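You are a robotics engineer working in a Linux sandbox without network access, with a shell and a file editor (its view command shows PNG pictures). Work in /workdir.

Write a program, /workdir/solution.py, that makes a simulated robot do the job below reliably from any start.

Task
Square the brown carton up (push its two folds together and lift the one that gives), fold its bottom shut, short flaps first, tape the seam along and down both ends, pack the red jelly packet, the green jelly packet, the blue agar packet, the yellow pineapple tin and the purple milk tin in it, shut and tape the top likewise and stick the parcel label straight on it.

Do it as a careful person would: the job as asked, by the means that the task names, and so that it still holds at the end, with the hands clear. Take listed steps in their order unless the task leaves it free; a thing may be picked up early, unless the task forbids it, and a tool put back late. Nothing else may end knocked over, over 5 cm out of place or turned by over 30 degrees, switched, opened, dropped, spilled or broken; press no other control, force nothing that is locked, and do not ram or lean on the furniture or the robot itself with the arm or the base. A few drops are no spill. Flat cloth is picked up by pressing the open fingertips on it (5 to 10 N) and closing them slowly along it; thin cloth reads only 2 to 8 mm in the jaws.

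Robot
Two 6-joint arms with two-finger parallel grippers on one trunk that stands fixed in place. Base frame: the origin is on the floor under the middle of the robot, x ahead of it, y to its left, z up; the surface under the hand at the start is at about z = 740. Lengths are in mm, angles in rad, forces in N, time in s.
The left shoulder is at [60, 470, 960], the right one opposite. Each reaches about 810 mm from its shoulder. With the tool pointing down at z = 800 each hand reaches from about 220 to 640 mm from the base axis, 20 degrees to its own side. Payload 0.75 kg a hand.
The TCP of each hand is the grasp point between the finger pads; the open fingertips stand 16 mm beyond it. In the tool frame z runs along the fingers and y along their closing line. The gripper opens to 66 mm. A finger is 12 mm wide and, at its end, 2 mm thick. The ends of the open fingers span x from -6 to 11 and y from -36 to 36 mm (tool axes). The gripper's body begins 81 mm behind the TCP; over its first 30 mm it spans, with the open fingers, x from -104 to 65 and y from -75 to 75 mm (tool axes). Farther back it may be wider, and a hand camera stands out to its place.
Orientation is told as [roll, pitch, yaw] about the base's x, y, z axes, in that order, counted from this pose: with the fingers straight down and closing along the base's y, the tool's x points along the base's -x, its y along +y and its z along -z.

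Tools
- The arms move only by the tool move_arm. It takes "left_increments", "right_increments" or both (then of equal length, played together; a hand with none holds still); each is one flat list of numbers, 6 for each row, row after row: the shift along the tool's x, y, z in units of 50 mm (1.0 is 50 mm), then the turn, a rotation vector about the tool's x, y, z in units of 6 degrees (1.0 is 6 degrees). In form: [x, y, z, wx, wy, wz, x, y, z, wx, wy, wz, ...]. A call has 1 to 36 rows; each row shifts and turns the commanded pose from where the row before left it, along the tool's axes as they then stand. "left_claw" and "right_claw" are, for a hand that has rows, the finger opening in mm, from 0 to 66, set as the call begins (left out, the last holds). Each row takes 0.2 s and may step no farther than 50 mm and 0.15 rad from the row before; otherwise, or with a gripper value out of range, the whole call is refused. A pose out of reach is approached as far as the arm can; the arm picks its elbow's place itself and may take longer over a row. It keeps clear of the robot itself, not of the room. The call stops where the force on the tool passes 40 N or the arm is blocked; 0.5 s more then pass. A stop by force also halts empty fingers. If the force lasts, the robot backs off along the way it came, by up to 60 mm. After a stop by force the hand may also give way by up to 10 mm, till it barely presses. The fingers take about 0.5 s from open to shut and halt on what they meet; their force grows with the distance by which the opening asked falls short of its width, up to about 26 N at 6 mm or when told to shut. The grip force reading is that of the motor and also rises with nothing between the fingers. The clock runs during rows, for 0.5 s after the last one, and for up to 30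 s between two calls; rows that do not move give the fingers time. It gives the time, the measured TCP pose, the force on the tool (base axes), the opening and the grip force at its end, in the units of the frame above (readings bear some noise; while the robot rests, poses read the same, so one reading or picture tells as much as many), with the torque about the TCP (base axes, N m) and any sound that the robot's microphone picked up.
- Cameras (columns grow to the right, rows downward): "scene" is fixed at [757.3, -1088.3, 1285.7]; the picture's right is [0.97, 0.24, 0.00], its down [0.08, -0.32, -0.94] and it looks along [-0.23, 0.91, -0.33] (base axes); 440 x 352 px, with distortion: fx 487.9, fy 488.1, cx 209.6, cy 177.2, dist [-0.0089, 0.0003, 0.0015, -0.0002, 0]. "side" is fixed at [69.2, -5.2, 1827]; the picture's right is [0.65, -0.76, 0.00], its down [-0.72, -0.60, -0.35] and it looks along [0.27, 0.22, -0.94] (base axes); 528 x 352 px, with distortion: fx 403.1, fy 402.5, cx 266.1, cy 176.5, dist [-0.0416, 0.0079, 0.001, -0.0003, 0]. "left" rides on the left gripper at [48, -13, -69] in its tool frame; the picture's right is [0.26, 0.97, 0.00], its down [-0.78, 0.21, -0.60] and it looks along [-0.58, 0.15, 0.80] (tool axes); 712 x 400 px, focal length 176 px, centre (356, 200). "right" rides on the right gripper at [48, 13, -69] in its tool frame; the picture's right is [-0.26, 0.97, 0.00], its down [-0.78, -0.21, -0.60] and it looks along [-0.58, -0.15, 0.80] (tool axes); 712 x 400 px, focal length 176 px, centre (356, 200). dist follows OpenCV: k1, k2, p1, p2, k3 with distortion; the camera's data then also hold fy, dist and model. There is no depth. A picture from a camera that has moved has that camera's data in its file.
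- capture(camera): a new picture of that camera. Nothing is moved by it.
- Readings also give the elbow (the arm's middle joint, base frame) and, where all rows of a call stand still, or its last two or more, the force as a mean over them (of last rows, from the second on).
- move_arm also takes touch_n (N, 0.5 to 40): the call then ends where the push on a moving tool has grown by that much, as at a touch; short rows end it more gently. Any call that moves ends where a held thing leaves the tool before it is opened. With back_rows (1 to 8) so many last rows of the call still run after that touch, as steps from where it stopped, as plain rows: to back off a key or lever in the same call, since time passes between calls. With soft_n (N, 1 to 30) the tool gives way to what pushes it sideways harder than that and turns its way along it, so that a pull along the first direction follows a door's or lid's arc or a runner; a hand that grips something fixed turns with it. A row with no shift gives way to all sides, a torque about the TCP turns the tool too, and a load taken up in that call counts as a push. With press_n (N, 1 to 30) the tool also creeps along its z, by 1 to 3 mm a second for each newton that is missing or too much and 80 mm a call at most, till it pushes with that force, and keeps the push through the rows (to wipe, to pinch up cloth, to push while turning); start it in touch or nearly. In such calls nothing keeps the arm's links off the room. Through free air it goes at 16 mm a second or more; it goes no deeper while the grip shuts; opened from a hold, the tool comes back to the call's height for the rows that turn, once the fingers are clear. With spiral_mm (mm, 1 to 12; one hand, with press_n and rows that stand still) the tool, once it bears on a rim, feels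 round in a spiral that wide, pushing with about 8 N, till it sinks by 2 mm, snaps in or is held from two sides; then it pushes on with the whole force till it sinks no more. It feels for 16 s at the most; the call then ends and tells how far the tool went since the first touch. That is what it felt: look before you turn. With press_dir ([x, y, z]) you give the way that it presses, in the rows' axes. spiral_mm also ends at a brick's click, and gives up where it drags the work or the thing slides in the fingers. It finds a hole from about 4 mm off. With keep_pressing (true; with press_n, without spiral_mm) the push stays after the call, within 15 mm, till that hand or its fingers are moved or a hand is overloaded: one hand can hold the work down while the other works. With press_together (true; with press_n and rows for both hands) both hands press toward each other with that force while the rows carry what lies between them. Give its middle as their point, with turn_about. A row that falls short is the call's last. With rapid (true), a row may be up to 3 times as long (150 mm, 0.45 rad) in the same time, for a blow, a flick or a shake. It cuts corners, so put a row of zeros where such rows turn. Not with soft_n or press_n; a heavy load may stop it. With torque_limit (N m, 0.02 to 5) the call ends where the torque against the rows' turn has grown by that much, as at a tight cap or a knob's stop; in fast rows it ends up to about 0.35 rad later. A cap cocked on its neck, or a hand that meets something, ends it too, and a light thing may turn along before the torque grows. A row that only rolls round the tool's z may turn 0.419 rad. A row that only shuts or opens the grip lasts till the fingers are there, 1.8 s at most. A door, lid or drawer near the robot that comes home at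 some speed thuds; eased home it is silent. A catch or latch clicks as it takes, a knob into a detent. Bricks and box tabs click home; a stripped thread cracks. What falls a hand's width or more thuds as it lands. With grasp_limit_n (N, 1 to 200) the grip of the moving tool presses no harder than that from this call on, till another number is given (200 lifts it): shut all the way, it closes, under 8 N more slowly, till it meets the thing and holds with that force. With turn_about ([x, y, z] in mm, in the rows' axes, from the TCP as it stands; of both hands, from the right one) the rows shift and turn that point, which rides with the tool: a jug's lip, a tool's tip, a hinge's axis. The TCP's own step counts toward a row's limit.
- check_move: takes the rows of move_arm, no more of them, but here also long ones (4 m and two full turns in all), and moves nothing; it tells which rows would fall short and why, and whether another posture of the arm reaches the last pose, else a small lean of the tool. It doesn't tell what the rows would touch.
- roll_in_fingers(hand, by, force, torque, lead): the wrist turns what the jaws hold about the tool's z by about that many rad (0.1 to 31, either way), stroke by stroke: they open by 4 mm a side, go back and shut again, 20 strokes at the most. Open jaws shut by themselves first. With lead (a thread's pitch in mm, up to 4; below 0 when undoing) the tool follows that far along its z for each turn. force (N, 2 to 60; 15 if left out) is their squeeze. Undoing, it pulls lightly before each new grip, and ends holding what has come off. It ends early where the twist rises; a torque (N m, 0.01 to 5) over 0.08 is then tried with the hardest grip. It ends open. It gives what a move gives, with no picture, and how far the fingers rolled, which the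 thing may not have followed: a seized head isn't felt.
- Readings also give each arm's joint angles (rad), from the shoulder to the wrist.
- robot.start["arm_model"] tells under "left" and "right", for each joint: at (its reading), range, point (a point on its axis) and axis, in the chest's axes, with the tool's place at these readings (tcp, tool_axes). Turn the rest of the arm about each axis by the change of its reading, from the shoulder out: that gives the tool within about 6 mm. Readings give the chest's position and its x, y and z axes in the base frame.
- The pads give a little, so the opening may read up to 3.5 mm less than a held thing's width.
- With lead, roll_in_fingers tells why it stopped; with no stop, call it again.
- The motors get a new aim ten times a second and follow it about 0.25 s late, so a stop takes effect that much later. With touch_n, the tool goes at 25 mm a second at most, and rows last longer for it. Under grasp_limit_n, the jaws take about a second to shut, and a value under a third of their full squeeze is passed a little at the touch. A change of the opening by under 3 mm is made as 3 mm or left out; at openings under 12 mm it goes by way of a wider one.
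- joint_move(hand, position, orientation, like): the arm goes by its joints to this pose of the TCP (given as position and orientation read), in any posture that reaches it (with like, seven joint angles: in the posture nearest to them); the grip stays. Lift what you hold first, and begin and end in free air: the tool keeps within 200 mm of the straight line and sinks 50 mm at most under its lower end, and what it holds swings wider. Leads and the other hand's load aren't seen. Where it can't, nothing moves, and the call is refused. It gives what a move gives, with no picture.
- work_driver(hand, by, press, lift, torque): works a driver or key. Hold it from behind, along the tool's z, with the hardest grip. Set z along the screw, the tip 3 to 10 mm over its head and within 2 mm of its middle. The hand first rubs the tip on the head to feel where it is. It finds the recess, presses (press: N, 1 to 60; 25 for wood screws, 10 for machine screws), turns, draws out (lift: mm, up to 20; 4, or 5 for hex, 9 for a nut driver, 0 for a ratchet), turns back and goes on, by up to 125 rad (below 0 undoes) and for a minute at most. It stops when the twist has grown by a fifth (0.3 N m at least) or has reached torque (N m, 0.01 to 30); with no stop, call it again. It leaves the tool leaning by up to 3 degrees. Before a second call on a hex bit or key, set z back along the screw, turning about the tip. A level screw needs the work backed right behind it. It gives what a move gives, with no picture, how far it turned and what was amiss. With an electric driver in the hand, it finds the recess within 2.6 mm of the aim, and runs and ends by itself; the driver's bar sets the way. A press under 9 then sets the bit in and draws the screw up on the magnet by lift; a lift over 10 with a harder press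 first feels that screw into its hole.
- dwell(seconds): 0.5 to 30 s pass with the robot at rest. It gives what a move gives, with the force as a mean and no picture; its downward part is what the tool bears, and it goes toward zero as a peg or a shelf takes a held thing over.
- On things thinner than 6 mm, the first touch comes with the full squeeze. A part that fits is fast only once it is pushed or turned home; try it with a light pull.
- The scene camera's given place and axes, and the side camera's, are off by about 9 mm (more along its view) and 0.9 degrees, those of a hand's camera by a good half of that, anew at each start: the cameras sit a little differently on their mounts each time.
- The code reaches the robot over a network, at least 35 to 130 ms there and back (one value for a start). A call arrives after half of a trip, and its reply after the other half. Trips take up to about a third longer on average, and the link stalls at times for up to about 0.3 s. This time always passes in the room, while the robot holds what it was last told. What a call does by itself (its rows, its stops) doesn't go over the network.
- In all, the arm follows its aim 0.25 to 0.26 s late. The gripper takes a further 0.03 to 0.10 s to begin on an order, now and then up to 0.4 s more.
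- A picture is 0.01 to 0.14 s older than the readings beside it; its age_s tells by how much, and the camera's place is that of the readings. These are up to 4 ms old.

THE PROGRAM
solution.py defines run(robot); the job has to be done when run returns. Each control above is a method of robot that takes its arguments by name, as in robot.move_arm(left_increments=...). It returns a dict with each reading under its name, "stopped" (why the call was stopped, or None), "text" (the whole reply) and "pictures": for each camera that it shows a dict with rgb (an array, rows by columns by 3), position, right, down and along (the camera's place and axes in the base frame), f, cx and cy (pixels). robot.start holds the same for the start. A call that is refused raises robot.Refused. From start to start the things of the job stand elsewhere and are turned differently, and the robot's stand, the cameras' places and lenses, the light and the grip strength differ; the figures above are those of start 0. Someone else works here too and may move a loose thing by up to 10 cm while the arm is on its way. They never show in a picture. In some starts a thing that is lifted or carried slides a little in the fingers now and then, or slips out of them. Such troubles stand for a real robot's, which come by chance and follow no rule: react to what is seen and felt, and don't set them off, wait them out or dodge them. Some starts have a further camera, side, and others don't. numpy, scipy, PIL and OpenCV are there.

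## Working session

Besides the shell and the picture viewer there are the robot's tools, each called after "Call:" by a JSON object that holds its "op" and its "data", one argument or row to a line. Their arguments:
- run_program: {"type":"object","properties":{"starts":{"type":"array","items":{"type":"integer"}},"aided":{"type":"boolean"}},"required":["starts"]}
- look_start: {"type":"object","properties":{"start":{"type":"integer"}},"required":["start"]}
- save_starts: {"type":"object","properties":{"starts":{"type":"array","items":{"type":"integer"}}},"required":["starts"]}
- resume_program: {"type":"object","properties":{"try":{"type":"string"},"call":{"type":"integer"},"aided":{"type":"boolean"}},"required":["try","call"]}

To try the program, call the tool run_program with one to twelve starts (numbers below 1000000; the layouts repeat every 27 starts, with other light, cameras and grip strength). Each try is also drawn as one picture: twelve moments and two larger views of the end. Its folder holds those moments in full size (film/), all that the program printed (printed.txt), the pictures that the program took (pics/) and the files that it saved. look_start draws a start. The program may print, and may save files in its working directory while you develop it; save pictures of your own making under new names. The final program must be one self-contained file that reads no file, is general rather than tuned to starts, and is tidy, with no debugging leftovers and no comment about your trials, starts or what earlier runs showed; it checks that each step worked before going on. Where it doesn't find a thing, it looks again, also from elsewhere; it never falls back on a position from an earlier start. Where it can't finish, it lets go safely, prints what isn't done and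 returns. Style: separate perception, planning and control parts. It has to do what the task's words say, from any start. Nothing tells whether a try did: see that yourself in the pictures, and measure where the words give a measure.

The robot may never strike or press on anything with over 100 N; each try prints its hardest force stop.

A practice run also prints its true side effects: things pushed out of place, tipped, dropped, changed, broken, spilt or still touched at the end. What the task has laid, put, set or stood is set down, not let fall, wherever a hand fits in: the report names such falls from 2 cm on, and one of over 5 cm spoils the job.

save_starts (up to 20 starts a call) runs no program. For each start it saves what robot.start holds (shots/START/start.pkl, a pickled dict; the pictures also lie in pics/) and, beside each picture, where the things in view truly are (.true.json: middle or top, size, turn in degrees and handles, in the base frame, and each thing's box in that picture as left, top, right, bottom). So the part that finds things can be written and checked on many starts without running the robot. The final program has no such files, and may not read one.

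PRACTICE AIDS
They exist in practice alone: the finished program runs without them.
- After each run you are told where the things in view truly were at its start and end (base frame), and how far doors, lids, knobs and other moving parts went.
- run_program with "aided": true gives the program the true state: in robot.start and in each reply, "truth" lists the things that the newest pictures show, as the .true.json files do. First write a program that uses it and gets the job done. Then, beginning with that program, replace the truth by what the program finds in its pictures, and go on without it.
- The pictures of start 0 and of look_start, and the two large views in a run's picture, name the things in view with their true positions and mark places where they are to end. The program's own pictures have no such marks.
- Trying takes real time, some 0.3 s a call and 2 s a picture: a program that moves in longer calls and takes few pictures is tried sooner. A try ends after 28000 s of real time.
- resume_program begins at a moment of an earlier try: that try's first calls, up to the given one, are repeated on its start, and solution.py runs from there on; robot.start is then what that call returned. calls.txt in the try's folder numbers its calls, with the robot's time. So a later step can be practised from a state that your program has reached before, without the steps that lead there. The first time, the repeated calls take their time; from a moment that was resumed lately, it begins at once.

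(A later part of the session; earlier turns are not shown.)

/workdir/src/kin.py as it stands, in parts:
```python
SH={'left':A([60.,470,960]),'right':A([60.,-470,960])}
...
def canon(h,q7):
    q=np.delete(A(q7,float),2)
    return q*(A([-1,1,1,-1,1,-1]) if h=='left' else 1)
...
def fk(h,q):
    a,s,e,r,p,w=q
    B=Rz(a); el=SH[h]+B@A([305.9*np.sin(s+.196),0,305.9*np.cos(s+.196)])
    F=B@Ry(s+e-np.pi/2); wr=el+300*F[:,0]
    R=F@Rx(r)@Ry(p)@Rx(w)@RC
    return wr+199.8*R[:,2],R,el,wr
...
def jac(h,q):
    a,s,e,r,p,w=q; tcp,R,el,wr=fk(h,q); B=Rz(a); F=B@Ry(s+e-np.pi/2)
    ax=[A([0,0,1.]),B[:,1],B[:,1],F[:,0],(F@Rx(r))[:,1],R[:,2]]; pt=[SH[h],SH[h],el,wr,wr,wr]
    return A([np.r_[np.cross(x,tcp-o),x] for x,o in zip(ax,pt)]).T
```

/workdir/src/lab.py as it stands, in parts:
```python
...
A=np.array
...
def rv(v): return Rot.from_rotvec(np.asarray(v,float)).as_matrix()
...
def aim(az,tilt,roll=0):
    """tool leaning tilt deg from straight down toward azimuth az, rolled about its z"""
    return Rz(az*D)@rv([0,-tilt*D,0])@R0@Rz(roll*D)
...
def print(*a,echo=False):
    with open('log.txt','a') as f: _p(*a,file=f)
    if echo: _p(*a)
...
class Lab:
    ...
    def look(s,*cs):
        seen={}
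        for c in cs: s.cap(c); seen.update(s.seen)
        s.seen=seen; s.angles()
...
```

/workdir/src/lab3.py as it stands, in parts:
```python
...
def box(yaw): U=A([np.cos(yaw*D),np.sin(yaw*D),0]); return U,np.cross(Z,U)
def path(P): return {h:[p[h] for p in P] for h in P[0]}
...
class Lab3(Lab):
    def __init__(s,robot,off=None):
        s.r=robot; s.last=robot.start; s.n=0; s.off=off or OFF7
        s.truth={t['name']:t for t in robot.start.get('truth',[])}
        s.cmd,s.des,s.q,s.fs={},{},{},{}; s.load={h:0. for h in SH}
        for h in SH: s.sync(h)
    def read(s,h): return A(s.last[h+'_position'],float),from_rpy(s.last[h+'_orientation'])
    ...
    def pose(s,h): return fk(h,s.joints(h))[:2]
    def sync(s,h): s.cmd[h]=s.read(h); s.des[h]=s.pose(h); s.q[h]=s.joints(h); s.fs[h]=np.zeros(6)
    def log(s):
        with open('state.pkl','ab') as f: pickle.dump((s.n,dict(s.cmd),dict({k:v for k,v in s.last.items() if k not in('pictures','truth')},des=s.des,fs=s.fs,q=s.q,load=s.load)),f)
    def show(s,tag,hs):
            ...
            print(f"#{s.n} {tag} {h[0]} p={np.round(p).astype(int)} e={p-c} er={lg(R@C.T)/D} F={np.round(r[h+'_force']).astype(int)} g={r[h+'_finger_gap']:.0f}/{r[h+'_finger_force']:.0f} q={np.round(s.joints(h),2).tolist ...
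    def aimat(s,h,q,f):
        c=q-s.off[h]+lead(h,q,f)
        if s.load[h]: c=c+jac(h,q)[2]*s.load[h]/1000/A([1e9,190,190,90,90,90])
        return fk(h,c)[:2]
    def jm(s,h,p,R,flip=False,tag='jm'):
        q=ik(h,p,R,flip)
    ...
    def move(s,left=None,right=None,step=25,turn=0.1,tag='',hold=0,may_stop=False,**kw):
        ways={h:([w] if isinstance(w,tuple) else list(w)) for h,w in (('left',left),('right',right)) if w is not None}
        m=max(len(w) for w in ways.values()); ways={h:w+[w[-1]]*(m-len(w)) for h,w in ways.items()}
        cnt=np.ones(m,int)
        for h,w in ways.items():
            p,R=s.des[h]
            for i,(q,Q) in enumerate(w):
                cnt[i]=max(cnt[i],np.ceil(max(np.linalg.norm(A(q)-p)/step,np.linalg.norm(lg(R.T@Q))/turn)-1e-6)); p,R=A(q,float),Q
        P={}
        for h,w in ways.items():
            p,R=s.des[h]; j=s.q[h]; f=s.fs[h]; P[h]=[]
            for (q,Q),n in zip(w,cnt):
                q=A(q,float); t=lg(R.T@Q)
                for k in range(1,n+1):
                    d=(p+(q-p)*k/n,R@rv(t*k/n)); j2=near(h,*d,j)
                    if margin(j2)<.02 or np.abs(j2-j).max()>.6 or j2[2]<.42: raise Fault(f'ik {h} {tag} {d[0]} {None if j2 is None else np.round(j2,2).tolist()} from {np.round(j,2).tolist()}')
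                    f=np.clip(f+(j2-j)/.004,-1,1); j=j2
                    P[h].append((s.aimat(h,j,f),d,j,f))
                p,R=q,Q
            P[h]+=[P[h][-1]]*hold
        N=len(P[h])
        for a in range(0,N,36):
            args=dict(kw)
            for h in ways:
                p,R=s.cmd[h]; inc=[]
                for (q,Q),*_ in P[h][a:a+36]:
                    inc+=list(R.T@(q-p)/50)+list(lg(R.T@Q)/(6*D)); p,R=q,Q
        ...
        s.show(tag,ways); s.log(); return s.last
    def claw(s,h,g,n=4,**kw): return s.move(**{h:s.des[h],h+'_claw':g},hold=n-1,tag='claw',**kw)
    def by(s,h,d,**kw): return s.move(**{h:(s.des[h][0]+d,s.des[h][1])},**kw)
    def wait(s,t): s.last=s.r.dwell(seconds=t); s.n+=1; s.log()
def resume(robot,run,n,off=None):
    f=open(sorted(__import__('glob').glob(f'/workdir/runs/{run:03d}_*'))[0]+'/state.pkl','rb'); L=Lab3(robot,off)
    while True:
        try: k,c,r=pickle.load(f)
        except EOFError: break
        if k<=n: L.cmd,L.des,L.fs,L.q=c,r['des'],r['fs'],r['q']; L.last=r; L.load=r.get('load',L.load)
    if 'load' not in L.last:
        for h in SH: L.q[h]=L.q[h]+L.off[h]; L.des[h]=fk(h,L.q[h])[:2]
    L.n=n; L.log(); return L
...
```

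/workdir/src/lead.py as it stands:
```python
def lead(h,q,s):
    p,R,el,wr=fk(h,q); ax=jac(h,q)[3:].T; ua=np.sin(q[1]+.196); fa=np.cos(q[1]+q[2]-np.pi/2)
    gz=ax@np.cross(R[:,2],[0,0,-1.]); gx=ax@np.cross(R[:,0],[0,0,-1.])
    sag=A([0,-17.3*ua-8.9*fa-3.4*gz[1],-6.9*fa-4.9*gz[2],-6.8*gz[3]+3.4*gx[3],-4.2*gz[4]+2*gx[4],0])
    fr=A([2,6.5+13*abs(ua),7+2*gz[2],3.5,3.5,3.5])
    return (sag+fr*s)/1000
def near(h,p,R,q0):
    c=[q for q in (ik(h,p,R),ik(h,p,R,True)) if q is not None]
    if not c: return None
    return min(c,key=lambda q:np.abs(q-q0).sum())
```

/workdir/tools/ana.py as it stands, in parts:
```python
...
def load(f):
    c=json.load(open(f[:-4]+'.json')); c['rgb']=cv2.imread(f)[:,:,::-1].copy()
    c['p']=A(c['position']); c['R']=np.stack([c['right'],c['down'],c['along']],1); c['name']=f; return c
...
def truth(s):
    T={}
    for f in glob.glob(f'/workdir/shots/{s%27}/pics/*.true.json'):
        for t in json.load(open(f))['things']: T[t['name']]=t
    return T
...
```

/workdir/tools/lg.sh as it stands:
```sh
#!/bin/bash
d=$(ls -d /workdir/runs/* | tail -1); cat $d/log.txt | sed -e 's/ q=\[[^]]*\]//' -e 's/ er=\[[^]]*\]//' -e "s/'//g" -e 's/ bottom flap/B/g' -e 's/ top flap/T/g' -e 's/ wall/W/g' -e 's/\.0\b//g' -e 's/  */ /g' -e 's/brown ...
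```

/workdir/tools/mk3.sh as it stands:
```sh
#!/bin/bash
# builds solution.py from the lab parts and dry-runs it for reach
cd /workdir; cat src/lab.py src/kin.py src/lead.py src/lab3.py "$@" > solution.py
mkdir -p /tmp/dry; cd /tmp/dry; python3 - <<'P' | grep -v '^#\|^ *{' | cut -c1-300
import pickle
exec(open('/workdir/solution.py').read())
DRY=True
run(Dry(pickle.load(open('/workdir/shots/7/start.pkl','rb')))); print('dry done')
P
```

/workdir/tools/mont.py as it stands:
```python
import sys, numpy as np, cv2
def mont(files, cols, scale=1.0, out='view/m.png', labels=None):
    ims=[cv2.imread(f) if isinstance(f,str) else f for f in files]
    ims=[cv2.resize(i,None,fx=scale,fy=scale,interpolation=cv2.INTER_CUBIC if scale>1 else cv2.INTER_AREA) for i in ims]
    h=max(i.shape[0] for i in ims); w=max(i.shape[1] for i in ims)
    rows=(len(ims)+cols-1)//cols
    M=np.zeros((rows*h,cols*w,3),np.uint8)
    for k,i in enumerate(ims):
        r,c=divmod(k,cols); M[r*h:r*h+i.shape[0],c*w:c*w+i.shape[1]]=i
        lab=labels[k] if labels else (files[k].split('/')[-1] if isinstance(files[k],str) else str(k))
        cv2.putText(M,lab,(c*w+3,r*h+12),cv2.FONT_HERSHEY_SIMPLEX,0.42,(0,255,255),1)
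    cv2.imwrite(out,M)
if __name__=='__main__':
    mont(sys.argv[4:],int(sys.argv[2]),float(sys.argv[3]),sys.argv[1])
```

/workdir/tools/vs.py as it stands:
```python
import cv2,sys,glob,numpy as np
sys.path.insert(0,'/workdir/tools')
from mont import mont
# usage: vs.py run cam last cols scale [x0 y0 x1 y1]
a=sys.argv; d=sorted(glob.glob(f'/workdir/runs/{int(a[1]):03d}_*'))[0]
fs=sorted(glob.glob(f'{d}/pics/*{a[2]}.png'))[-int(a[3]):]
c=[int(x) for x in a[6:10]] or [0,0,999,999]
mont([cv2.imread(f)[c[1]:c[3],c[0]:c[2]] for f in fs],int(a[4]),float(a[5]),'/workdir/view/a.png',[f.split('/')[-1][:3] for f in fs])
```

Call:
{"op": "resume_program", "data": {
  "try": "024_start7",
  "call": 66,
  "aided": true
}}

```text
start 7: the program ran to its end; ended at 120 s after 24 calls; force stops 1, the hardest at 40 N; side effects: pc carton back bottom is still touched; pc carton front bottom is still touched; picture: runs/030_start7/film.png
truly, at the start (base frame, mm): brown carton middle [440.0, -13.0, 742.0], turned -96.0 degrees; red jelly packet middle [299.0, 198.0, 755.0], turned -99.0 degrees; brown carton inside top [401.0, -9.0, 818.0], turned -96.0 degrees; green jelly packet middle [414.0, 221.0, 755.0], turned -92.0 degrees; blue agar packet middle [407.0, 323.0, 752.0], turned -88.0 degrees; yellow pineapple tin middle [320.0, 332.0, 758.0], turned -97.0 degrees; purple milk tin middle [369.0, -496.0, 757.0], turned -90.0 degrees; parcel label middle [583.0, 287.0, 815.0], turned -105.0 degrees; brown carton back bottom flap middle [341.0, -153.0, 751.0], turned to 0.0 degrees (shut 90.0, open 0.0); brown carton front bottom flap middle [357.0, -4.0, 742.0], turned to 0.0 degrees (shut 90.0, open 0.0); brown carton left bottom flap middle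 [364.0, 26.0, 748.0], turned to 0.0 degrees (shut 90.0, open 0.0); brown carton back wall middle [425.0, -162.0, 751.0], turned to 178.0 degrees (shut 90.0, open 0.0); brown carton right bottom flap middle [342.0, -183.0, 744.0], turned to -0.0 degrees (shut 90.0, open 0.0); brown carton left wall middle [444.0, 17.0, 748.0], turned to 2.0 degrees (shut 90.0, open 0.0); brown carton right wall middle [421.0, -192.0, 744.0], turned to 2.0 degrees (shut 90.0, open 0.0); brown carton back top flap middle [508.0, -171.0, 751.0], turned to 0.0 degrees (shut 90.0, open 0.0)
truly, at the end (base frame, mm): brown carton middle [320.0, -95.0, 861.0], turned -102.0 degrees; red jelly packet middle [299.0, 198.0, 755.0], turned -99.0 degrees; green jelly packet middle [414.0, 221.0, 755.0], turned -92.0 degrees; blue agar packet middle [407.0, 323.0, 752.0], turned -88.0 degrees; yellow pineapple tin middle [320.0, 332.0, 758.0], turned -97.0 degrees; purple milk tin middle [369.0, -496.0, 757.0], turned -90.0 degrees; parcel label middle [583.0, 287.0, 815.0], turned -105.0 degrees; brown carton front bottom flap middle [326.0, -96.0, 945.0], turned to 8.9 degrees (shut 90.0, open 0.0); brown carton back bottom flap middle [465.0, -125.0, 945.0], turned to 8.9 degrees (shut 90.0, open 0.0); brown carton back wall middle [471.0, -126.0, 861.0], turned to 90.0 degrees (shut 90.0, open 0.0); brown carton left bottom flap middle [410.0, -42.0, 914.0], turned to 73.0 degrees (shut 90.0, open 0.0); brown carton right bottom flap middle [381.0, -179.0, 914.0], turned to 73.0 degrees (shut 90.0, open 0.0); brown carton front top flap middle [321.0, -95.0, 778.0], turned to 0.5 degrees (shut 90.0, open 0.0); brown carton left wall middle [417.0, -6.0, 861.0], turned to 90.0 degrees (shut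 90.0, open 0.0); brown carton right wall middle [374.0, -215.0, 861.0], turned to 90.0 degrees (shut 90.0, open 0.0); brown carton back top flap middle [471.0, -126.0, 778.0], turned to 0.1 degrees (shut 90.0, open 0.0)
truly, parts that move: brown carton back bottom flap turns from 90 (shut) to 0 (open) degrees: 0 at the start, 0 to 9.6 on the way, 8.9 at the end; brown carton front bottom flap turns from 90 (shut) to 0 (open) degrees: 0 at the start, -1.5 to 9.7 on the way, 8.9 at the end; brown carton left bottom flap turns from 90 (shut) to 0 (open) degrees: 0 at the start, 0 to 120.8 on the way, 73 at the end; brown carton back wall turns from 90 (shut) to 0 (open) degrees: 178 at the start, 88.5 to 178 on the way, 90 at the end; brown carton right bottom flap turns from 90 (shut) to 0 (open) degrees: -0 at the start, -0 to 121.3 on the way, 73 at the end; brown carton left wall turns from 90 (shut) to 0 (open) degrees: 2 at the start, 2 to 91.5 on the way, 90 at the end; brown carton right wall turns from 90 (shut) to 0 (open) degrees: 2 at the start, 2 to 91.5 on the way, 90 at the end; brown carton back top flap turns from 90 (shut) to 0 (open) degrees: 0 at the start, 0 to 0.1 on the way, 0.1 at the end
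FAULT stopped in row 3 (right hand): the force on the tool passed its limit at 40 N (the readings are from after the stop); the commanded pose is now the measured one
```

```bash
cd /workdir; tools/lg.sh; python3 tools/vs.py 30 scene 12 4 0.9 60 0 380 260
```

```text
#67 l p=[373 22 965] e=[3.1 2. 4. ] F=[0 1 8] g=3/12 
#67 r p=[ 414 -188 966] e=[0. 1.2 5.5] F=[2 2 6] g=3/12 
#68 l p=[370 21 962] e=[ 0.7 1. -1.2] F=[-4 7 -1] g=30/0 
#68 r p=[ 411 -190 962] e=[-2.9 -0.8 -0.6] F=[-3 -4 -2] g=30/0 
#69 l p=[ 370 20 1003] e=[-0.2 0.3 -0. ] F=[ 1 -1 -4] g=30/0 
#69 r p=[ 412 -189 1005] e=[-1.8 0.4 1.5] F=[ 5 5 -1] g=30/0 
 {leftB: 1, rightW: 88.8} [(C, [336, -93, 861], -79, 90)]
[411. -78. 0.] -79
#71 l p=[385 58 973] e=[ 0.3 -0.2 -1.1] F=[0 1 2] g=19/0 
#71 r p=[ 435 -214 975] e=[-2.3 0.2 0.5] F=[ 1 -1 3] g=20/0 
#72 l p=[405 -10 934] e=[7.2 2.1 6.9] F=[-2 7 5] g=19/0 
#72 r p=[ 427 -147 932] e=[ 3.6 -3.8 5.2] F=[ 1 -2 8] g=20/0 
 {leftB: 75.3, rightB: 75.6, rightW: 88} [(C, [332, -95, 861], -78, 90)]
#74 l p=[397 -2 910] e=[ 2.5 -10. 27.2] F=[ 10 -14 12] g=19/0 
#74 r p=[ 430 -150 904] e=[ 2.5 13.6 21.3] F=[ 3 5 21] g=20/0 
 {backB: 2, leftB: 119.9, rightB: 120.2, rightW: 88.2} [(C, [333, -95, 861], -78, 90)]
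 {backB: 2.5, frontB: -1.3, leftB: 120.8, rightB: 121.3, rightW: 88.2} [(C, [333, -95, 861], -78, 90)]
#78 l p=[ 390 28 1018] e=[ 0.2 -0.4 -1.4] F=[ 8 -10 2] g=19/0 
#78 r p=[ 429 -185 1021] e=[-2.5 -0.4 1.4] F=[ 1 2 -5] g=20/0 
 {backB: 1.1, frontB: -1.5, leftB: 72.6, rightB: 72.9, rightW: 88.3} [(C, [333, -95, 861], -78, 90)]
#80 l p=[281 -92 972] e=[-1.5 -0.8 1.2] F=[-4 9 1] g=56/0 
#80 r p=[521 -67 975] e=[-1.5 -0.9 3.4] F=[-4 -3 1] g=9/0 
 {backB: 1.3, frontB: 1, frontT: 1, leftB: 72.5, rightB: 72.9, rightW: 88.5} [(C, [334, -95, 861], -78, 90)]
#82 10 l p=[293 -93 975] e=[-16.9 -7.1 2.1] F=[-10 11 1] g=55/0 
#82 10 r p=[497 -82 981] e=[ 9.3 -8.7 7.6] F=[15 6 1] g=8/0 
 {backB: 9.1, frontB: 9.1, leftB: 72.7, rightB: 72.9, rightW: 89.9} [(C, [329, -97, 861], -84, 90)]
#84 25 l p=[291 -97 974] e=[-32.3 -13.4 4.4] F=[-14 11 3] g=54/0 
#84 25 r p=[492 -92 983] e=[ 18.1 -16. 12. ] F=[17 3 3] g=7/0 
 {backB: 9.2, frontB: 9.3, frontT: 1.4, leftB: 72.8, rightB: 72.9, rightW: 89.9} [(C, [326, -101, 861], -87, 90)]
#86 45 l p=[286 -96 973] e=[-52.3 -25.8 12.3] F=[-9 -8 11] g=54/0 
#86 45 r p=[ 483 -106 984] e=[ 23.4 -16.7 22.5] F=[18 5 8] g=6/0 
 {backB: 9.4, frontB: 9.4, frontT: 1.7, leftB: 72.9, rightB: 73, rightW: 89.9} [(C, [319, -102, 861], -92, 90)]
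#88 70 l p=[288 -89 963] e=[-62.2 -33.8 20.6] F=[-12 -1 12] g=54/0 
#88 70 r p=[ 478 -120 985] e=[ 30.1 -15.6 41.8] F=[16 1 19] g=6/0 
 {backB: 9.6, frontB: 9.7, leftB: 73.2, rightB: 73.2, rightW: 89.9} [(C, [320, -94, 861], -101, 90)]
#90 88 l p=[288 -80 941] e=[-65. -34.8 15.1] F=[-1 1 0] g=56/0 stopped in row 3 (right hand): the force on the tool passed its limit at 40 N (the reading
#90 88 r p=[ 482 -126 986] e=[ 37.5 -12. 59.2] F=[-2 -2 1] g=10/0 stopped in row 3 (right hand): the force on the tool passed its limit at 40 N (the reading
FAULT stopped in row 3 (right hand): the force on the tool passed its limit at 40 N (the readings are from after the stop); the commanded pose is now the measured one
```

View /workdir/view/a.png

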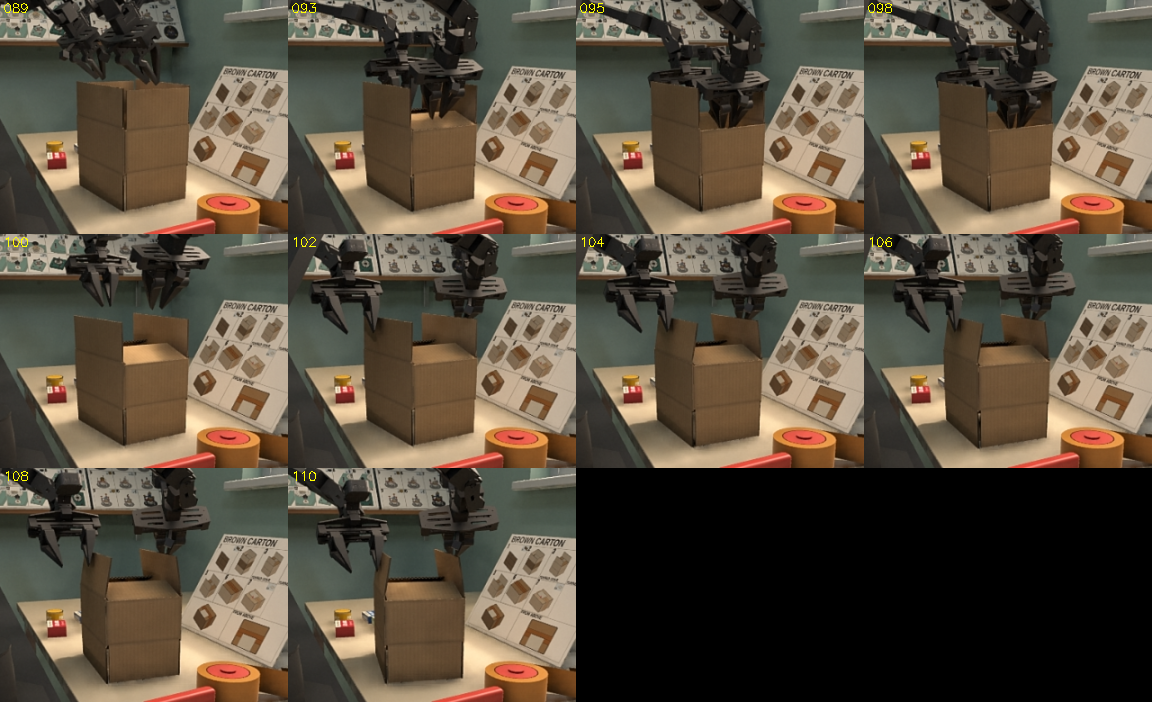

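```bash
cd /workdir; cat > exp/f7.py <<'E'
DRY=False
def job(robot):
    L=resume(robot,24,66)
    def hands(C,yaw,a,t0=60,back=0,half=107):
        U,V=box(yaw); R=aim(yaw+90,t0-a); G=C+rv(-a*D*U)@(-102*V)
        return {h:(G-s*half*U-back*R[:,2],R) for h,s in (('left',1),('right',-1))}
    C1=A([396,0,861.]); C2=A([378,-75,861.]); yaw=-78
    L.move(**path([hands(C1+Z*8,-85,90,110),hands(C2+Z*8,yaw,90,118),hands(C2-Z*2,yaw,90,118)]),step=10)
    L.move(**hands(C2,yaw,90,118),left_claw=30,right_claw=30,hold=4)
    L.move(**hands(C2+Z*40,yaw,90,118)); L.look('scene')
    C=A([397,-68,0.])
    if not DRY: C=A([*L.truth['brown carton inside']['top'][:2],0]); yaw=L.truth['brown carton']['yaw']
    U,V=box(yaw); print(C,yaw)
    def ft(u,z,v=22,tilt=18):
        R=aim(yaw+90,tilt)
        return {h:(C-s*u*U+v*V+z*Z-R@A([0,0,16]),R) for h,s in (('left',1),('right',-1))}
    L.move(**path([ft(156,995),ft(156,950)]),left_claw=66,right_claw=66)
    L.move(**path([ft(135,945),ft(108,935),ft(100,915),ft(99,878)]),step=10); L.look('scene')
    L.move(**ft(99,878),left_claw=0,right_claw=0,grasp_limit_n=12,hold=10); L.look('scene')
    L.wait(12); L.look('scene')
    L.move(**ft(99,878),left_claw=50,right_claw=50,hold=3)
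    L.move(**path([ft(99,930),ft(120,1000)]),step=15); L.look('scene')
    if not DRY: C=A([*L.truth['brown carton inside']['top'][:2],0]); yaw=L.truth['brown carton']['yaw']
    U,V=box(yaw); print(C,yaw)
    def tip(u,v,z,az,tilt): R=aim(az,tilt); return (C+u*U+v*V+z*Z-R@A([0,0,16]),R)
    lt=lambda u,v,z:tip(u,v-29,z,yaw,45)
    rt=lambda u,v,z:tip(u,v,z,yaw+160,42)
    L.move(left=[lt(-100,-20,1020),lt(-60,-100,1005),lt(0,-100,960)],right=[rt(110,40,1020),rt(60,120,1005),rt(0,115,960)],left_claw=56,right_claw=8); L.look('scene')
    for ph in (10,25,45,70,88):
        r=55; v=76.5-r*np.sin(ph*D)+5*np.cos(ph*D); z=906+r*np.cos(ph*D)+7*np.sin(ph*D); u=max(0,ph-25)*.5
        L.move(left=lt(-u,-v,z),right=rt(u,v+8,z),step=8,tag=str(ph)); L.look('scene')
E
tools/mk3.sh exp/f7.py
```

```text
[397. -68.   0.] -78
[397. -68.   0.] -78
dry done
```

Call:
{"op": "resume_program", "data": {
  "try": "024_start7",
  "call": 66,
  "aided": true
}}

```text
start 7: the program ran to its end; ended at 123 s after 26 calls; force stops 0; side effects: pc carton back bottom is still touched; pc carton front bottom is still touched; picture: runs/031_start7/film.png
truly, at the start (base frame, mm): brown carton middle [440.0, -13.0, 742.0], turned -96.0 degrees; red jelly packet middle [299.0, 198.0, 755.0], turned -99.0 degrees; brown carton inside top [401.0, -9.0, 818.0], turned -96.0 degrees; green jelly packet middle [414.0, 221.0, 755.0], turned -92.0 degrees; blue agar packet middle [407.0, 323.0, 752.0], turned -88.0 degrees; yellow pineapple tin middle [320.0, 332.0, 758.0], turned -97.0 degrees; purple milk tin middle [369.0, -496.0, 757.0], turned -90.0 degrees; parcel label middle [583.0, 287.0, 815.0], turned -105.0 degrees; brown carton back bottom flap middle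 [341.0, -153.0, 751.0], turned to 0.0 degrees (shut 90.0, open 0.0); brown carton front bottom flap middle [357.0, -4.0, 742.0], turned to 0.0 degrees (shut 90.0, open 0.0); brown carton left bottom flap middle [364.0, 26.0, 748.0], turned to 0.0 degrees (shut 90.0, open 0.0); brown carton back wall middle [425.0, -162.0, 751.0], turned to 178.0 degrees (shut 90.0, open 0.0); brown carton right bottom flap middle [342.0, -183.0, 744.0], turned to -0.0 degrees (shut 90.0, open 0.0); brown carton left wall middle [444.0, 17.0, 748.0], turned to 2.0 degrees (shut 90.0, open 0.0); brown carton right wall middle [421.0, -192.0, 744.0], turned to 2.0 degrees (shut 90.0, open 0.0); brown carton back top flap middle [508.0, -171.0, 751.0], turned to 0.0 degrees (shut 90.0, open 0.0)
truly, at the end (base frame, mm): brown carton middle [348.0, -65.0, 861.0], turned -99.0 degrees; red jelly packet middle [299.0, 198.0, 755.0], turned -99.0 degrees; brown carton inside top [424.0, -77.0, 901.0], turned -99.0 degrees; green jelly packet middle [414.0, 221.0, 755.0], turned -92.0 degrees; blue agar packet middle [407.0, 323.0, 752.0], turned -88.0 degrees; yellow pineapple tin middle [320.0, 332.0, 758.0], turned -97.0 degrees; purple milk tin middle [369.0, -496.0, 757.0], turned -90.0 degrees; parcel label middle [583.0, 287.0, 815.0], turned -105.0 degrees; brown carton back bottom flap middle [462.0, -90.0, 915.0], turned to 77.4 degrees (shut 90.0, open 0.0); brown carton front bottom flap middle [359.0, -67.0, 943.0], turned to 16.1 degrees (shut 90.0, open 0.0); brown carton right bottom flap middle [414.0, -150.0, 893.0], turned to 104.9 degrees (shut 90.0, open 0.0); brown carton back wall middle [499.0, -96.0, 861.0], turned to 92.7 degrees (shut 90.0, open 0.0); brown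 carton left bottom flap middle [433.0, -11.0, 893.0], turned to 104.9 degrees (shut 90.0, open 0.0); brown carton right wall middle [407.0, -186.0, 861.0], turned to 87.3 degrees (shut 90.0, open 0.0); brown carton left wall middle [440.0, 25.0, 861.0], turned to 87.3 degrees (shut 90.0, open 0.0); brown carton front top flap middle [344.0, -65.0, 778.0], turned to -5.6 degrees (shut 90.0, open 0.0)
truly, parts that move: brown carton back bottom flap turns from 90 (shut) to 0 (open) degrees: 0 at the start, 0 to 77.4 on the way, 77.4 at the end; brown carton front bottom flap turns from 90 (shut) to 0 (open) degrees: 0 at the start, 0 to 24 on the way, 16.1 at the end; brown carton left bottom flap turns from 90 (shut) to 0 (open) degrees: 0 at the start, 0 to 172 on the way, 104.9 at the end; brown carton back wall turns from 90 (shut) to 0 (open) degrees: 178 at the start, 87.5 to 178 on the way, 92.7 at the end; brown carton right bottom flap turns from 90 (shut) to 0 (open) degrees: -0 at the start, -0 to 172 on the way, 104.9 at the end; brown carton left wall turns from 90 (shut) to 0 (open) degrees: 2 at the start, 2 to 92.5 on the way, 87.3 at the end; brown carton right wall turns from 90 (shut) to 0 (open) degrees: 2 at the start, 2 to 92.5 on the way, 87.3 at the end; brown carton back top flap turns from 90 (shut) to 0 (open) degrees: 0 at the start, 0 to 0 on the way, 0 at the end
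```

```bash
cd /workdir; tools/lg.sh; python3 tools/vs.py 31 scene 12 4 0.9 60 0 380 260
```

```text
#67 l p=[358 32 965] e=[2.5 1.9 3.8] F=[-1 3 7] g=3/12 
#67 r p=[ 400 -179 966] e=[-0.7 0.8 5. ] F=[1 1 6] g=3/12 
#68 l p=[356 31 962] e=[ 0.6 1.2 -0.6] F=[-3 4 0] g=30/0 
#68 r p=[ 399 -181 962] e=[-1.6 -1.7 -0.9] F=[-2 -4 -2] g=30/0 
#69 l p=[ 355 30 1002] e=[-0.7 0.4 -1.4] F=[ 1 -1 -4] g=30/0 
#69 r p=[ 399 -180 1004] e=[-1.1 -0.6 1. ] F=[ 0 2 -5] g=30/0 
 {leftB: 1, rightW: 88.9} [(C, [324, -83, 861], -79, 90)]
[400. -68. 0.] -79
#71 l p=[388 89 966] e=[1.4 0.8 0.9] F=[ 1 -1 4] g=66/0 
#71 r p=[ 445 -219 969] e=[-1. -0.9 3.4] F=[ 1 -1 4] g=66/0 
#72 l p=[402 33 899] e=[4. 0.6 5.5] F=[ 3 -2 7] g=66/0 
#72 r p=[ 437 -163 898] e=[ 1.3 -0.7 4.5] F=[1 0 7] g=66/0 
 {leftB: 123.1, rightB: 119, rightW: 89.7} [(C, [328, -84, 861], -80, 90)]
#74 l p=[401 37 892] e=[ 3.6 4.9 -1.2] F=[0 2 7] g=7/11 
#74 r p=[ 440 -170 893] e=[ 4.1 -7.9 0.3] F=[ 2 -2 7] g=6/19 
 {leftB: 172, rightB: 172, rightW: 90} [(C, [329, -84, 861], -79, 90)]
 {leftB: 172, rightB: 172, rightW: 90} [(C, [329, -84, 861], -79, 90)]
#78 l p=[401 37 893] e=[ 3. 4.8 -0.6] F=[-5 7 -1] g=50/0 
#78 r p=[ 440 -169 893] e=[ 4. -7.5 0.3] F=[-2 -2 -1] g=50/0 
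#79 l p=[ 394 53 1013] e=[-0.3 -0.3 -2. ] F=[ 0 -1 -4] g=49/0 
#79 r p=[ 437 -182 1017] e=[-2.3 0.1 1.5] F=[ 2 1 -4] g=50/0 
 {leftB: 105, rightB: 105, rightW: 89.7} [(C, [326, -82, 861], -79, 90)]
[402. -68. 0.] -79
#81 l p=[274 -81 973] e=[0.3 0.4 1.7] F=[-3 9 0] g=56/0 
#81 r p=[513 -60 975] e=[-0.6 -2.9 3.1] F=[-6 -5 1] g=9/0 
 {backB: 1.4, leftB: 105, rightB: 105, rightW: 89.7} [(C, [326, -82, 861], -79, 90)]
#83 10 l p=[287 -82 974] e=[-13.7 -5.8 1.1] F=[-9 10 0] g=55/0 
#83 10 r p=[488 -72 978] e=[ 8.8 -9.1 5.1] F=[13 6 0] g=9/0 
 {backB: 10.9, frontB: 10, leftB: 104.9, rightB: 104.9, rightW: 92.5} [(C, [320, -83, 861], -87, 90)]
#85 25 l p=[295 -82 973] e=[-19.4 -8.9 2.4] F=[-10 8 1] g=55/0 
#85 25 r p=[477 -77 978] e=[ 12.1 -11.3 7.6] F=[14 5 3] g=9/0 
 {backB: 17.7, frontB: 16.4, leftB: 104.9, rightB: 104.9, rightW: 92.5} [(C, [319, -83, 861], -89, 90)]
#87 45 l p=[304 -74 965] e=[-24.9 -14. 4.1] F=[-1 -8 6] g=55/0 
#87 45 r p=[458 -84 971] e=[ 7.7 -5. 9.1] F=[12 5 1] g=9/0 
 {backB: 31.3, frontB: 23.4, leftB: 104.9, rightB: 104.9, rightW: 90.9} [(C, [319, -75, 861], -94, 90)]
#89 70 l p=[306 -66 951] e=[-34.8 -20.5 8.3] F=[-5 -7 9] g=54/0 
#89 70 r p=[446 -95 958] e=[ 7.2 -1.2 14.3] F=[12 7 4] g=9/0 
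 {backB: 51.7, frontB: 24, frontT: -3.2, leftB: 104.9, rightB: 104.9, rightW: 87.3} [(C, [325, -74, 861], -95, 90)]
#91 88 l p=[323 -52 939] e=[-21.1 -16.5 12.8] F=[-1 -7 13] g=54/0 
#91 88 r p=[ 439 -104 940] e=[ 3.6 -0.3 13.2] F=[4 2 5] g=9/0 
 {backB: 77.4, frontB: 16.1, frontT: -5.6, leftB: 104.9, rightB: 104.9, rightW: 87.3} [(C, [348, -65, 861], -99, 90)]
```

View /workdir/view/a.png

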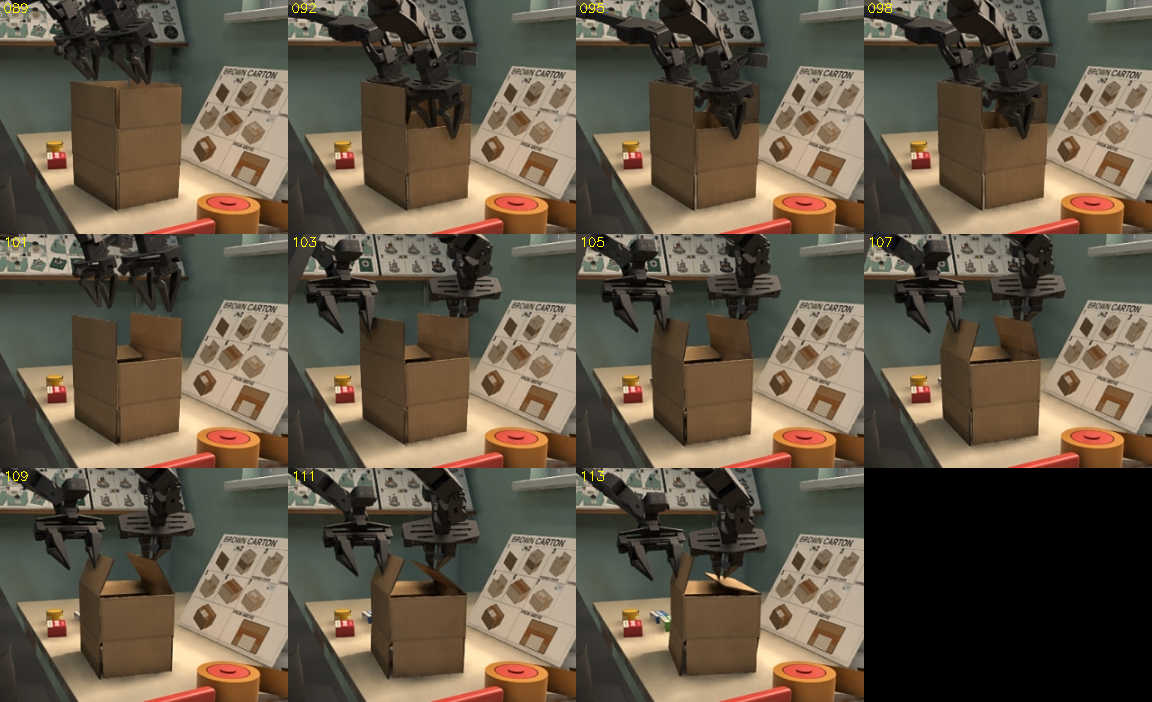

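```bash
cd /workdir; cat src/lead.py; cat > /tmp/kfit.py <<'E'
import pickle,glob
exec(open('src/lab.py').read()); exec(open('src/kin.py').read()); exec(open('src/lead.py').read())
np.set_printoptions(precision=2,suppress=True)
X=[];Y=[];Q=[]
for d in sorted(glob.glob('runs/0[23]*')):
    try: f=open(d+'/state.pkl','rb')
    except: continue
    prev=None
    while True:
        try: k,c,r=pickle.load(f)
        except EOFError: break
        if r.get('stopped') or r['time']==prev: continue
        prev=r['time']
        for h in SH:
            if h+'_joint angles' not in r: continue
            q=canon(h,r[h+'_joint angles']); qc=near(h,*c[h],q)
            if qc is None or np.abs(qc-q).max()>.3: continue
            w=np.r_[r[h+'_force'],r[h+'_wrist_torque']]; J=jac(h,q); J[:3]/=1000
            X.append(qc-q);Y.append(-J.T@w);Q.append(q)
X,Y,Q=map(A,(X,Y,Q)); print(len(X))
for j in range(6):
    M=np.c_[X[:,j],np.ones(len(X))]; c=np.linalg.lstsq(M,Y[:,j],rcond=None)[0]; r=Y[:,j]-M@c
    print(j,c,'res',r.std(),'xstd',X[:,j].std()*1000,'mrad')
E
python3 /tmp/kfit.py
```

```text
def lead(h,q,s):
    p,R,el,wr=fk(h,q); ax=jac(h,q)[3:].T; ua=np.sin(q[1]+.196); fa=np.cos(q[1]+q[2]-np.pi/2)
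    gz=ax@np.cross(R[:,2],[0,0,-1.]); gx=ax@np.cross(R[:,0],[0,0,-1.])
    sag=A([0,-17.3*ua-8.9*fa-3.4*gz[1],-6.9*fa-4.9*gz[2],-6.8*gz[3]+3.4*gx[3],-4.2*gz[4]+2*gx[4],0])
    fr=A([2,6.5+13*abs(ua),7+2*gz[2],3.5,3.5,3.5])
    return (sag+fr*s)/1000
def near(h,p,R,q0):
    c=[q for q in (ik(h,p,R),ik(h,p,R,True)) if q is not None]
    if not c: return None
    return min(c,key=lambda q:np.abs(q-q0).sum())
318
0 [24.52  0.19] res 1.5276178858253768 xstd 36.23706022275152 mrad
1 [45.25  1.46] res 2.821027866372091 xstd 27.976235337157817 mrad
2 [27.31  0.89] res 2.6296727552981918 xstd 32.86956945886452 mrad
3 [ 6.95 -0.13] res 0.5198053963752723 xstd 27.333653500280363 mrad
4 [-0.67  0.16] res 1.5381457272791745 xstd 52.02521446991169 mrad
5 [ 0.68 -0.02] res 0.09373608554327079 xstd 34.427669614101774 mrad
```

```bash
cd /workdir; sed -i "s#runs/0\[23\]\*#runs/0[0-9]*#" /tmp/kfit.py; cat >> /tmp/kfit.py <<'E'
print('robust')
import matplotlib; matplotlib.use('Agg'); import matplotlib.pyplot as P
fig,ax=P.subplots(2,3,figsize=(12,6))
for j in range(6):
    a=ax.flat[j]; a.plot(X[:,j]*1000,Y[:,j],'.',ms=3); a.set_title(f'q{j+1}'); a.grid(); a.set_xlim(-100,100)
P.tight_layout(); P.savefig('view/a.png',dpi=80)
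E
python3 /tmp/kfit.py 2>&1 | tail -3
```

```text
    import matplotlib; matplotlib.use('Agg'); import matplotlib.pyplot as P
    ^^^^^^^^^^^^^^^^^
ModuleNotFoundError: No module named 'matplotlib'
```

```bash
cd /workdir; python3 - <<'E'
s=open('/tmp/kfit.py').read().split("print('robust')")[0]
exec(s)
import cv2
im=np.full((600,1200,3),255,np.uint8)
for j in range(6):
    ox,oy=200+400*(j%3),150+300*(j//3); sy=[14,10,10,60,40,200][j]
    cv2.line(im,(ox-190,oy),(ox+190,oy),(200,200,200)); cv2.line(im,(ox,oy-140),(ox,oy+140),(200,200,200))
    for x,y in zip(X[:,j],Y[:,j]):
        if abs(x)<.095 and abs(y*sy)<145: cv2.circle(im,(int(ox+x*2000),int(oy-y*sy)),1,(0,0,0),-1)
    cv2.putText(im,f'q{j+1} 20px=10mrad, {sy}px/Nm',(ox-190,oy-130),0,.45,(255,0,0))
cv2.imwrite('view/a.png',im)
E
```

```text
1219
0 [34.35  0.04] res 1.0118713895128122 xstd 22.06918760610824 mrad
1 [55.93  0.94] res 1.923873508463769 xstd 18.180190912907275 mrad
2 [47.55  0.45] res 1.962254847490194 xstd 17.98855099852991 mrad
3 [ 9.18 -0.01] res 0.38977498769667307 xstd 15.744291953067417 mrad
4 [0.05 0.03] res 1.4030375794644798 xstd 27.09758953250103 mrad
5 [ 1.42 -0.  ] res 0.07929070264145623 xstd 19.274539022341777 mrad
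```

View /workdir/view/a.png

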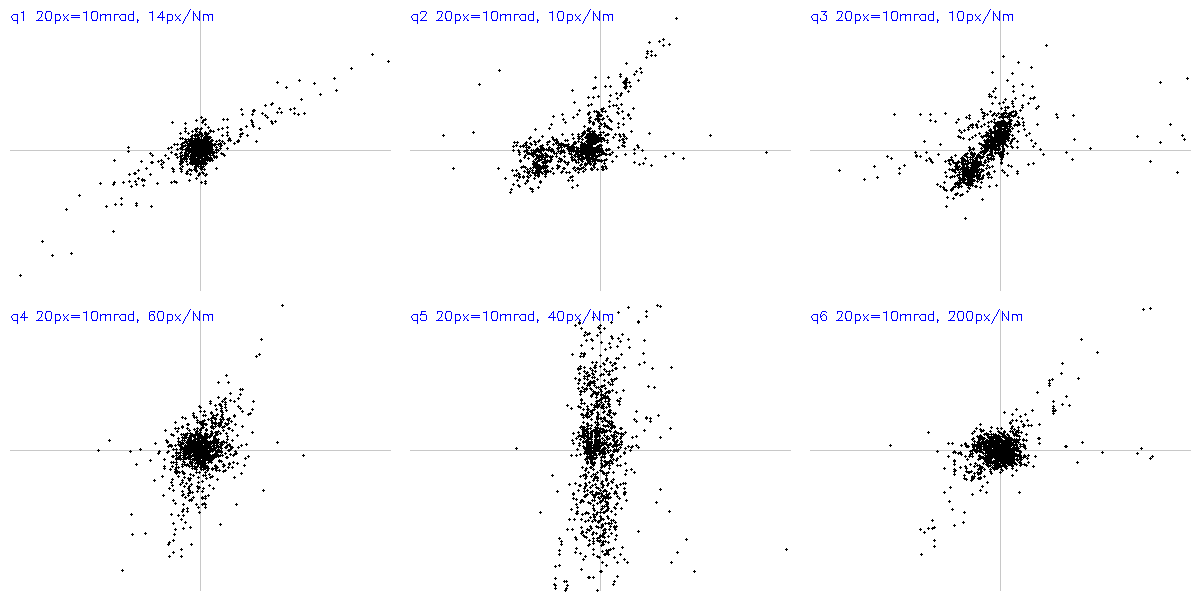

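```bash
cd /workdir; python3 - <<'E'
s=open('src/lab3.py').read()
s=s.replace("s.load={h:0. for h in SH}","s.load={h:0. for h in SH}; s.F={h:np.zeros(3) for h in SH}")
s=s.replace("def aimat(s,h,q,f):","def aimat(s,h,q,f,F=None):")
s=s.replace("        return fk(h,c)[:2]\n    def jm","        if F is not None: c=c+jac(h,q)[:3].T@F/1000/A([75,270,200,75,150,11.])\n        return fk(h,c)[:2]\n    def jm")
s=s.replace("for i,(q,Q) in enumerate(w):","for i,(q,Q,*_) in enumerate(w):")
s=s.replace("""f=s.fs[h]; P[h]=[]
            for (q,Q),n in zip(w,cnt):
                q=A(q,float);""","""f=s.fs[h]; P[h]=[]; F0=s.F[h]
            for (q,Q,*F),n in zip(w,cnt):
                F=A(F[0],float) if F else np.zeros(3); q=A(q,float);""")
s=s.replace("P[h].append((s.aimat(h,j,f),d,j,f))\n                p,R=q,Q","P[h].append((s.aimat(h,j,f,F0+(F-F0)*k/n),d,j,f))\n                p,R,F0=q,Q,F\n            s.F[h]=F0")
s=s.replace("q=s.q,load=s.load)","q=s.q,load=s.load,F=s.F)").replace("L.load=r.get('load',L.load)","L.load=r.get('load',L.load); L.F=r.get('F',L.F)")
s=s.replace("s.fs[h]=np.zeros(6)\n    def log","s.fs[h]=np.zeros(6); s.F[h]=np.zeros(3)\n    def log")
s=s.replace("s.move(**{h:s.des[h],h+'_claw':g}","s.move(**{h:(*s.des[h],s.F[h]),h+'_claw':g}")
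open('src/lab3.py','w').write(s)
E
cat > exp/f8.py <<'E'
DRY=False
def job(robot):
    L=resume(robot,31,80)
    C=A([402,-68,0.]); yaw=-79
    U,V=box(yaw)
    def tip(u,v,z,az,tilt,F=(0,0)): R=aim(az,tilt); return (C+u*U+v*V+z*Z-R@A([0,0,16]),R,F[0]*V+F[1]*Z)
    lt=lambda u,v,z,F=(0,0):tip(u,v,z,yaw,45,F)
    rt=lambda u,v,z,F=(0,0):tip(u,v,z,yaw+180,42,F)
    L.move(left=[lt(-100,-20,1020),lt(-60,-100,1005),lt(10,-100,964)],right=[rt(110,40,1020),rt(60,100,1005),rt(-10,100,964)],left_claw=4,right_claw=4); L.look('scene')
    for ph in (0,12,30,50,70,88):
        r=58; t=7; v=76.5-r*np.sin(ph*D)+t*np.cos(ph*D); z=906+r*np.cos(ph*D)+t*np.sin(ph*D); u=np.interp(ph,[0,15,50,88],[-10,-2,0,14])
        f=np.interp(ph,[0,12,88],[1,3.5,4.5]); c,s=f*np.cos(ph*D),-f*np.sin(ph*D)
        L.move(left=lt(-u,-v,z,(c,s)),right=rt(u,v,z,(-c,s)),step=6,tag=str(ph)); L.look('scene')
    L.wait(10)
    L.move(left=[lt(-30,-30,950),lt(-60,-30,1000)],right=[rt(30,30,950),rt(150,30,1020)],step=10); L.look('scene')
    if not DRY: C=A([*L.truth['brown carton inside']['top'][:2],0]); yaw=L.truth['brown carton']['yaw']
    U,V=box(yaw); print(C,yaw)
    L.move(left=[lt(-40,0,985)],left_claw=60)
    for z in (950,930,912): L.move(left=lt(-40,0,z,(0,-10)),step=6); L.look('scene')
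E
tools/mk3.sh exp/f8.py
```

```text
[402. -68.   0.] -79
dry done
```

Call:
{"op": "resume_program", "data": {
  "try": "031_start7",
  "call": 80,
  "aided": true
}}

```text
start 7: the program ran to its end; ended at 146 s after 24 calls; force stops 0; side effects: pc carton back bottom is still touched; pc carton front bottom is still touched; picture: runs/032_start7/film.png
truly, at the start (base frame, mm): brown carton middle [440.0, -13.0, 742.0], turned -96.0 degrees; red jelly packet middle [299.0, 198.0, 755.0], turned -99.0 degrees; brown carton inside top [401.0, -9.0, 818.0], turned -96.0 degrees; green jelly packet middle [414.0, 221.0, 755.0], turned -92.0 degrees; blue agar packet middle [407.0, 323.0, 752.0], turned -88.0 degrees; yellow pineapple tin middle [320.0, 332.0, 758.0], turned -97.0 degrees; purple milk tin middle [369.0, -496.0, 757.0], turned -90.0 degrees; parcel label middle [583.0, 287.0, 815.0], turned -105.0 degrees; brown carton back bottom flap middle [341.0, -153.0, 751.0], turned to 0.0 degrees (shut 90.0, open 0.0); brown carton front bottom flap middle [357.0, -4.0, 742.0], turned to 0.0 degrees (shut 90.0, open 0.0); brown carton left bottom flap middle [364.0, 26.0, 748.0], turned to 0.0 degrees (shut 90.0, open 0.0); brown carton back wall middle [425.0, -162.0, 751.0], turned to 178.0 degrees (shut 90.0, open 0.0); brown carton right bottom flap middle [342.0, -183.0, 744.0], turned to -0.0 degrees (shut 90.0, open 0.0); brown carton left wall middle [444.0, 17.0, 748.0], turned to 2.0 degrees (shut 90.0, open 0.0); brown carton right wall middle [421.0, -192.0, 744.0], turned to 2.0 degrees (shut 90.0, open 0.0); brown carton back top flap middle [508.0, -171.0, 751.0], turned to 0.0 degrees (shut 90.0, open 0.0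)
truly, at the end (base frame, mm): brown carton middle [327.0, -64.0, 861.0], turned -96.0 degrees; red jelly packet middle [299.0, 198.0, 755.0], turned -99.0 degrees; brown carton inside top [403.0, -71.0, 901.0], turned -96.0 degrees; green jelly packet middle [414.0, 221.0, 755.0], turned -92.0 degrees; blue agar packet middle [407.0, 323.0, 752.0], turned -88.0 degrees; yellow pineapple tin middle [320.0, 332.0, 758.0], turned -97.0 degrees; purple milk tin middle [369.0, -496.0, 757.0], turned -90.0 degrees; parcel label middle [583.0, 287.0, 815.0], turned -105.0 degrees; brown carton left bottom flap middle [408.0, -5.0, 893.0], turned to 104.9 degrees (shut 90.0, open 0.0); brown carton front bottom flap middle [365.0, -68.0, 907.0], turned to 90.7 degrees (shut 90.0, open 0.0); brown carton back bottom flap middle [441.0, -82.0, 907.0], turned to 90.7 degrees (shut 90.0, open 0.0); brown carton left wall middle [413.0, 32.0, 861.0], turned to 87.4 degrees (shut 90.0, open 0.0); brown carton back wall middle [479.0, -85.0, 861.0], turned to 92.6 degrees (shut 90.0, open 0.0); brown carton right bottom flap middle [398.0, -144.0, 893.0], turned to 104.9 degrees (shut 90.0, open 0.0); brown carton left top flap middle [413.0, 32.0, 781.0], turned to 0.0 degrees (shut 90.0, open 0.0); brown carton right wall middle [393.0, -181.0, 861.0], turned to 87.4 degrees (shut 90.0, open 0.0)
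truly, parts that move: brown carton back bottom flap turns from 90 (shut) to 0 (open) degrees: 0 at the start, 0 to 90.7 on the way, 90.7 at the end; brown carton front bottom flap turns from 90 (shut) to 0 (open) degrees: 0 at the start, 0 to 90.7 on the way, 90.7 at the end; brown carton left bottom flap turns from 90 (shut) to 0 (open) degrees: 0 at the start, 0 to 172 on the way, 104.9 at the end; brown carton back wall turns from 90 (shut) to 0 (open) degrees: 178 at the start, 87.5 to 178 on the way, 92.6 at the end; brown carton right bottom flap turns from 90 (shut) to 0 (open) degrees: -0 at the start, -0 to 172 on the way, 104.9 at the end; brown carton left wall turns from 90 (shut) to 0 (open) degrees: 2 at the start, 2 to 92.5 on the way, 87.4 at the end; brown carton right wall turns from 90 (shut) to 0 (open) degrees: 2 at the start, 2 to 92.5 on the way, 87.4 at the end; brown carton back top flap turns from 90 (shut) to 0 (open) degrees: 0 at the start, 0 to 0 on the way, 0 at the end
```

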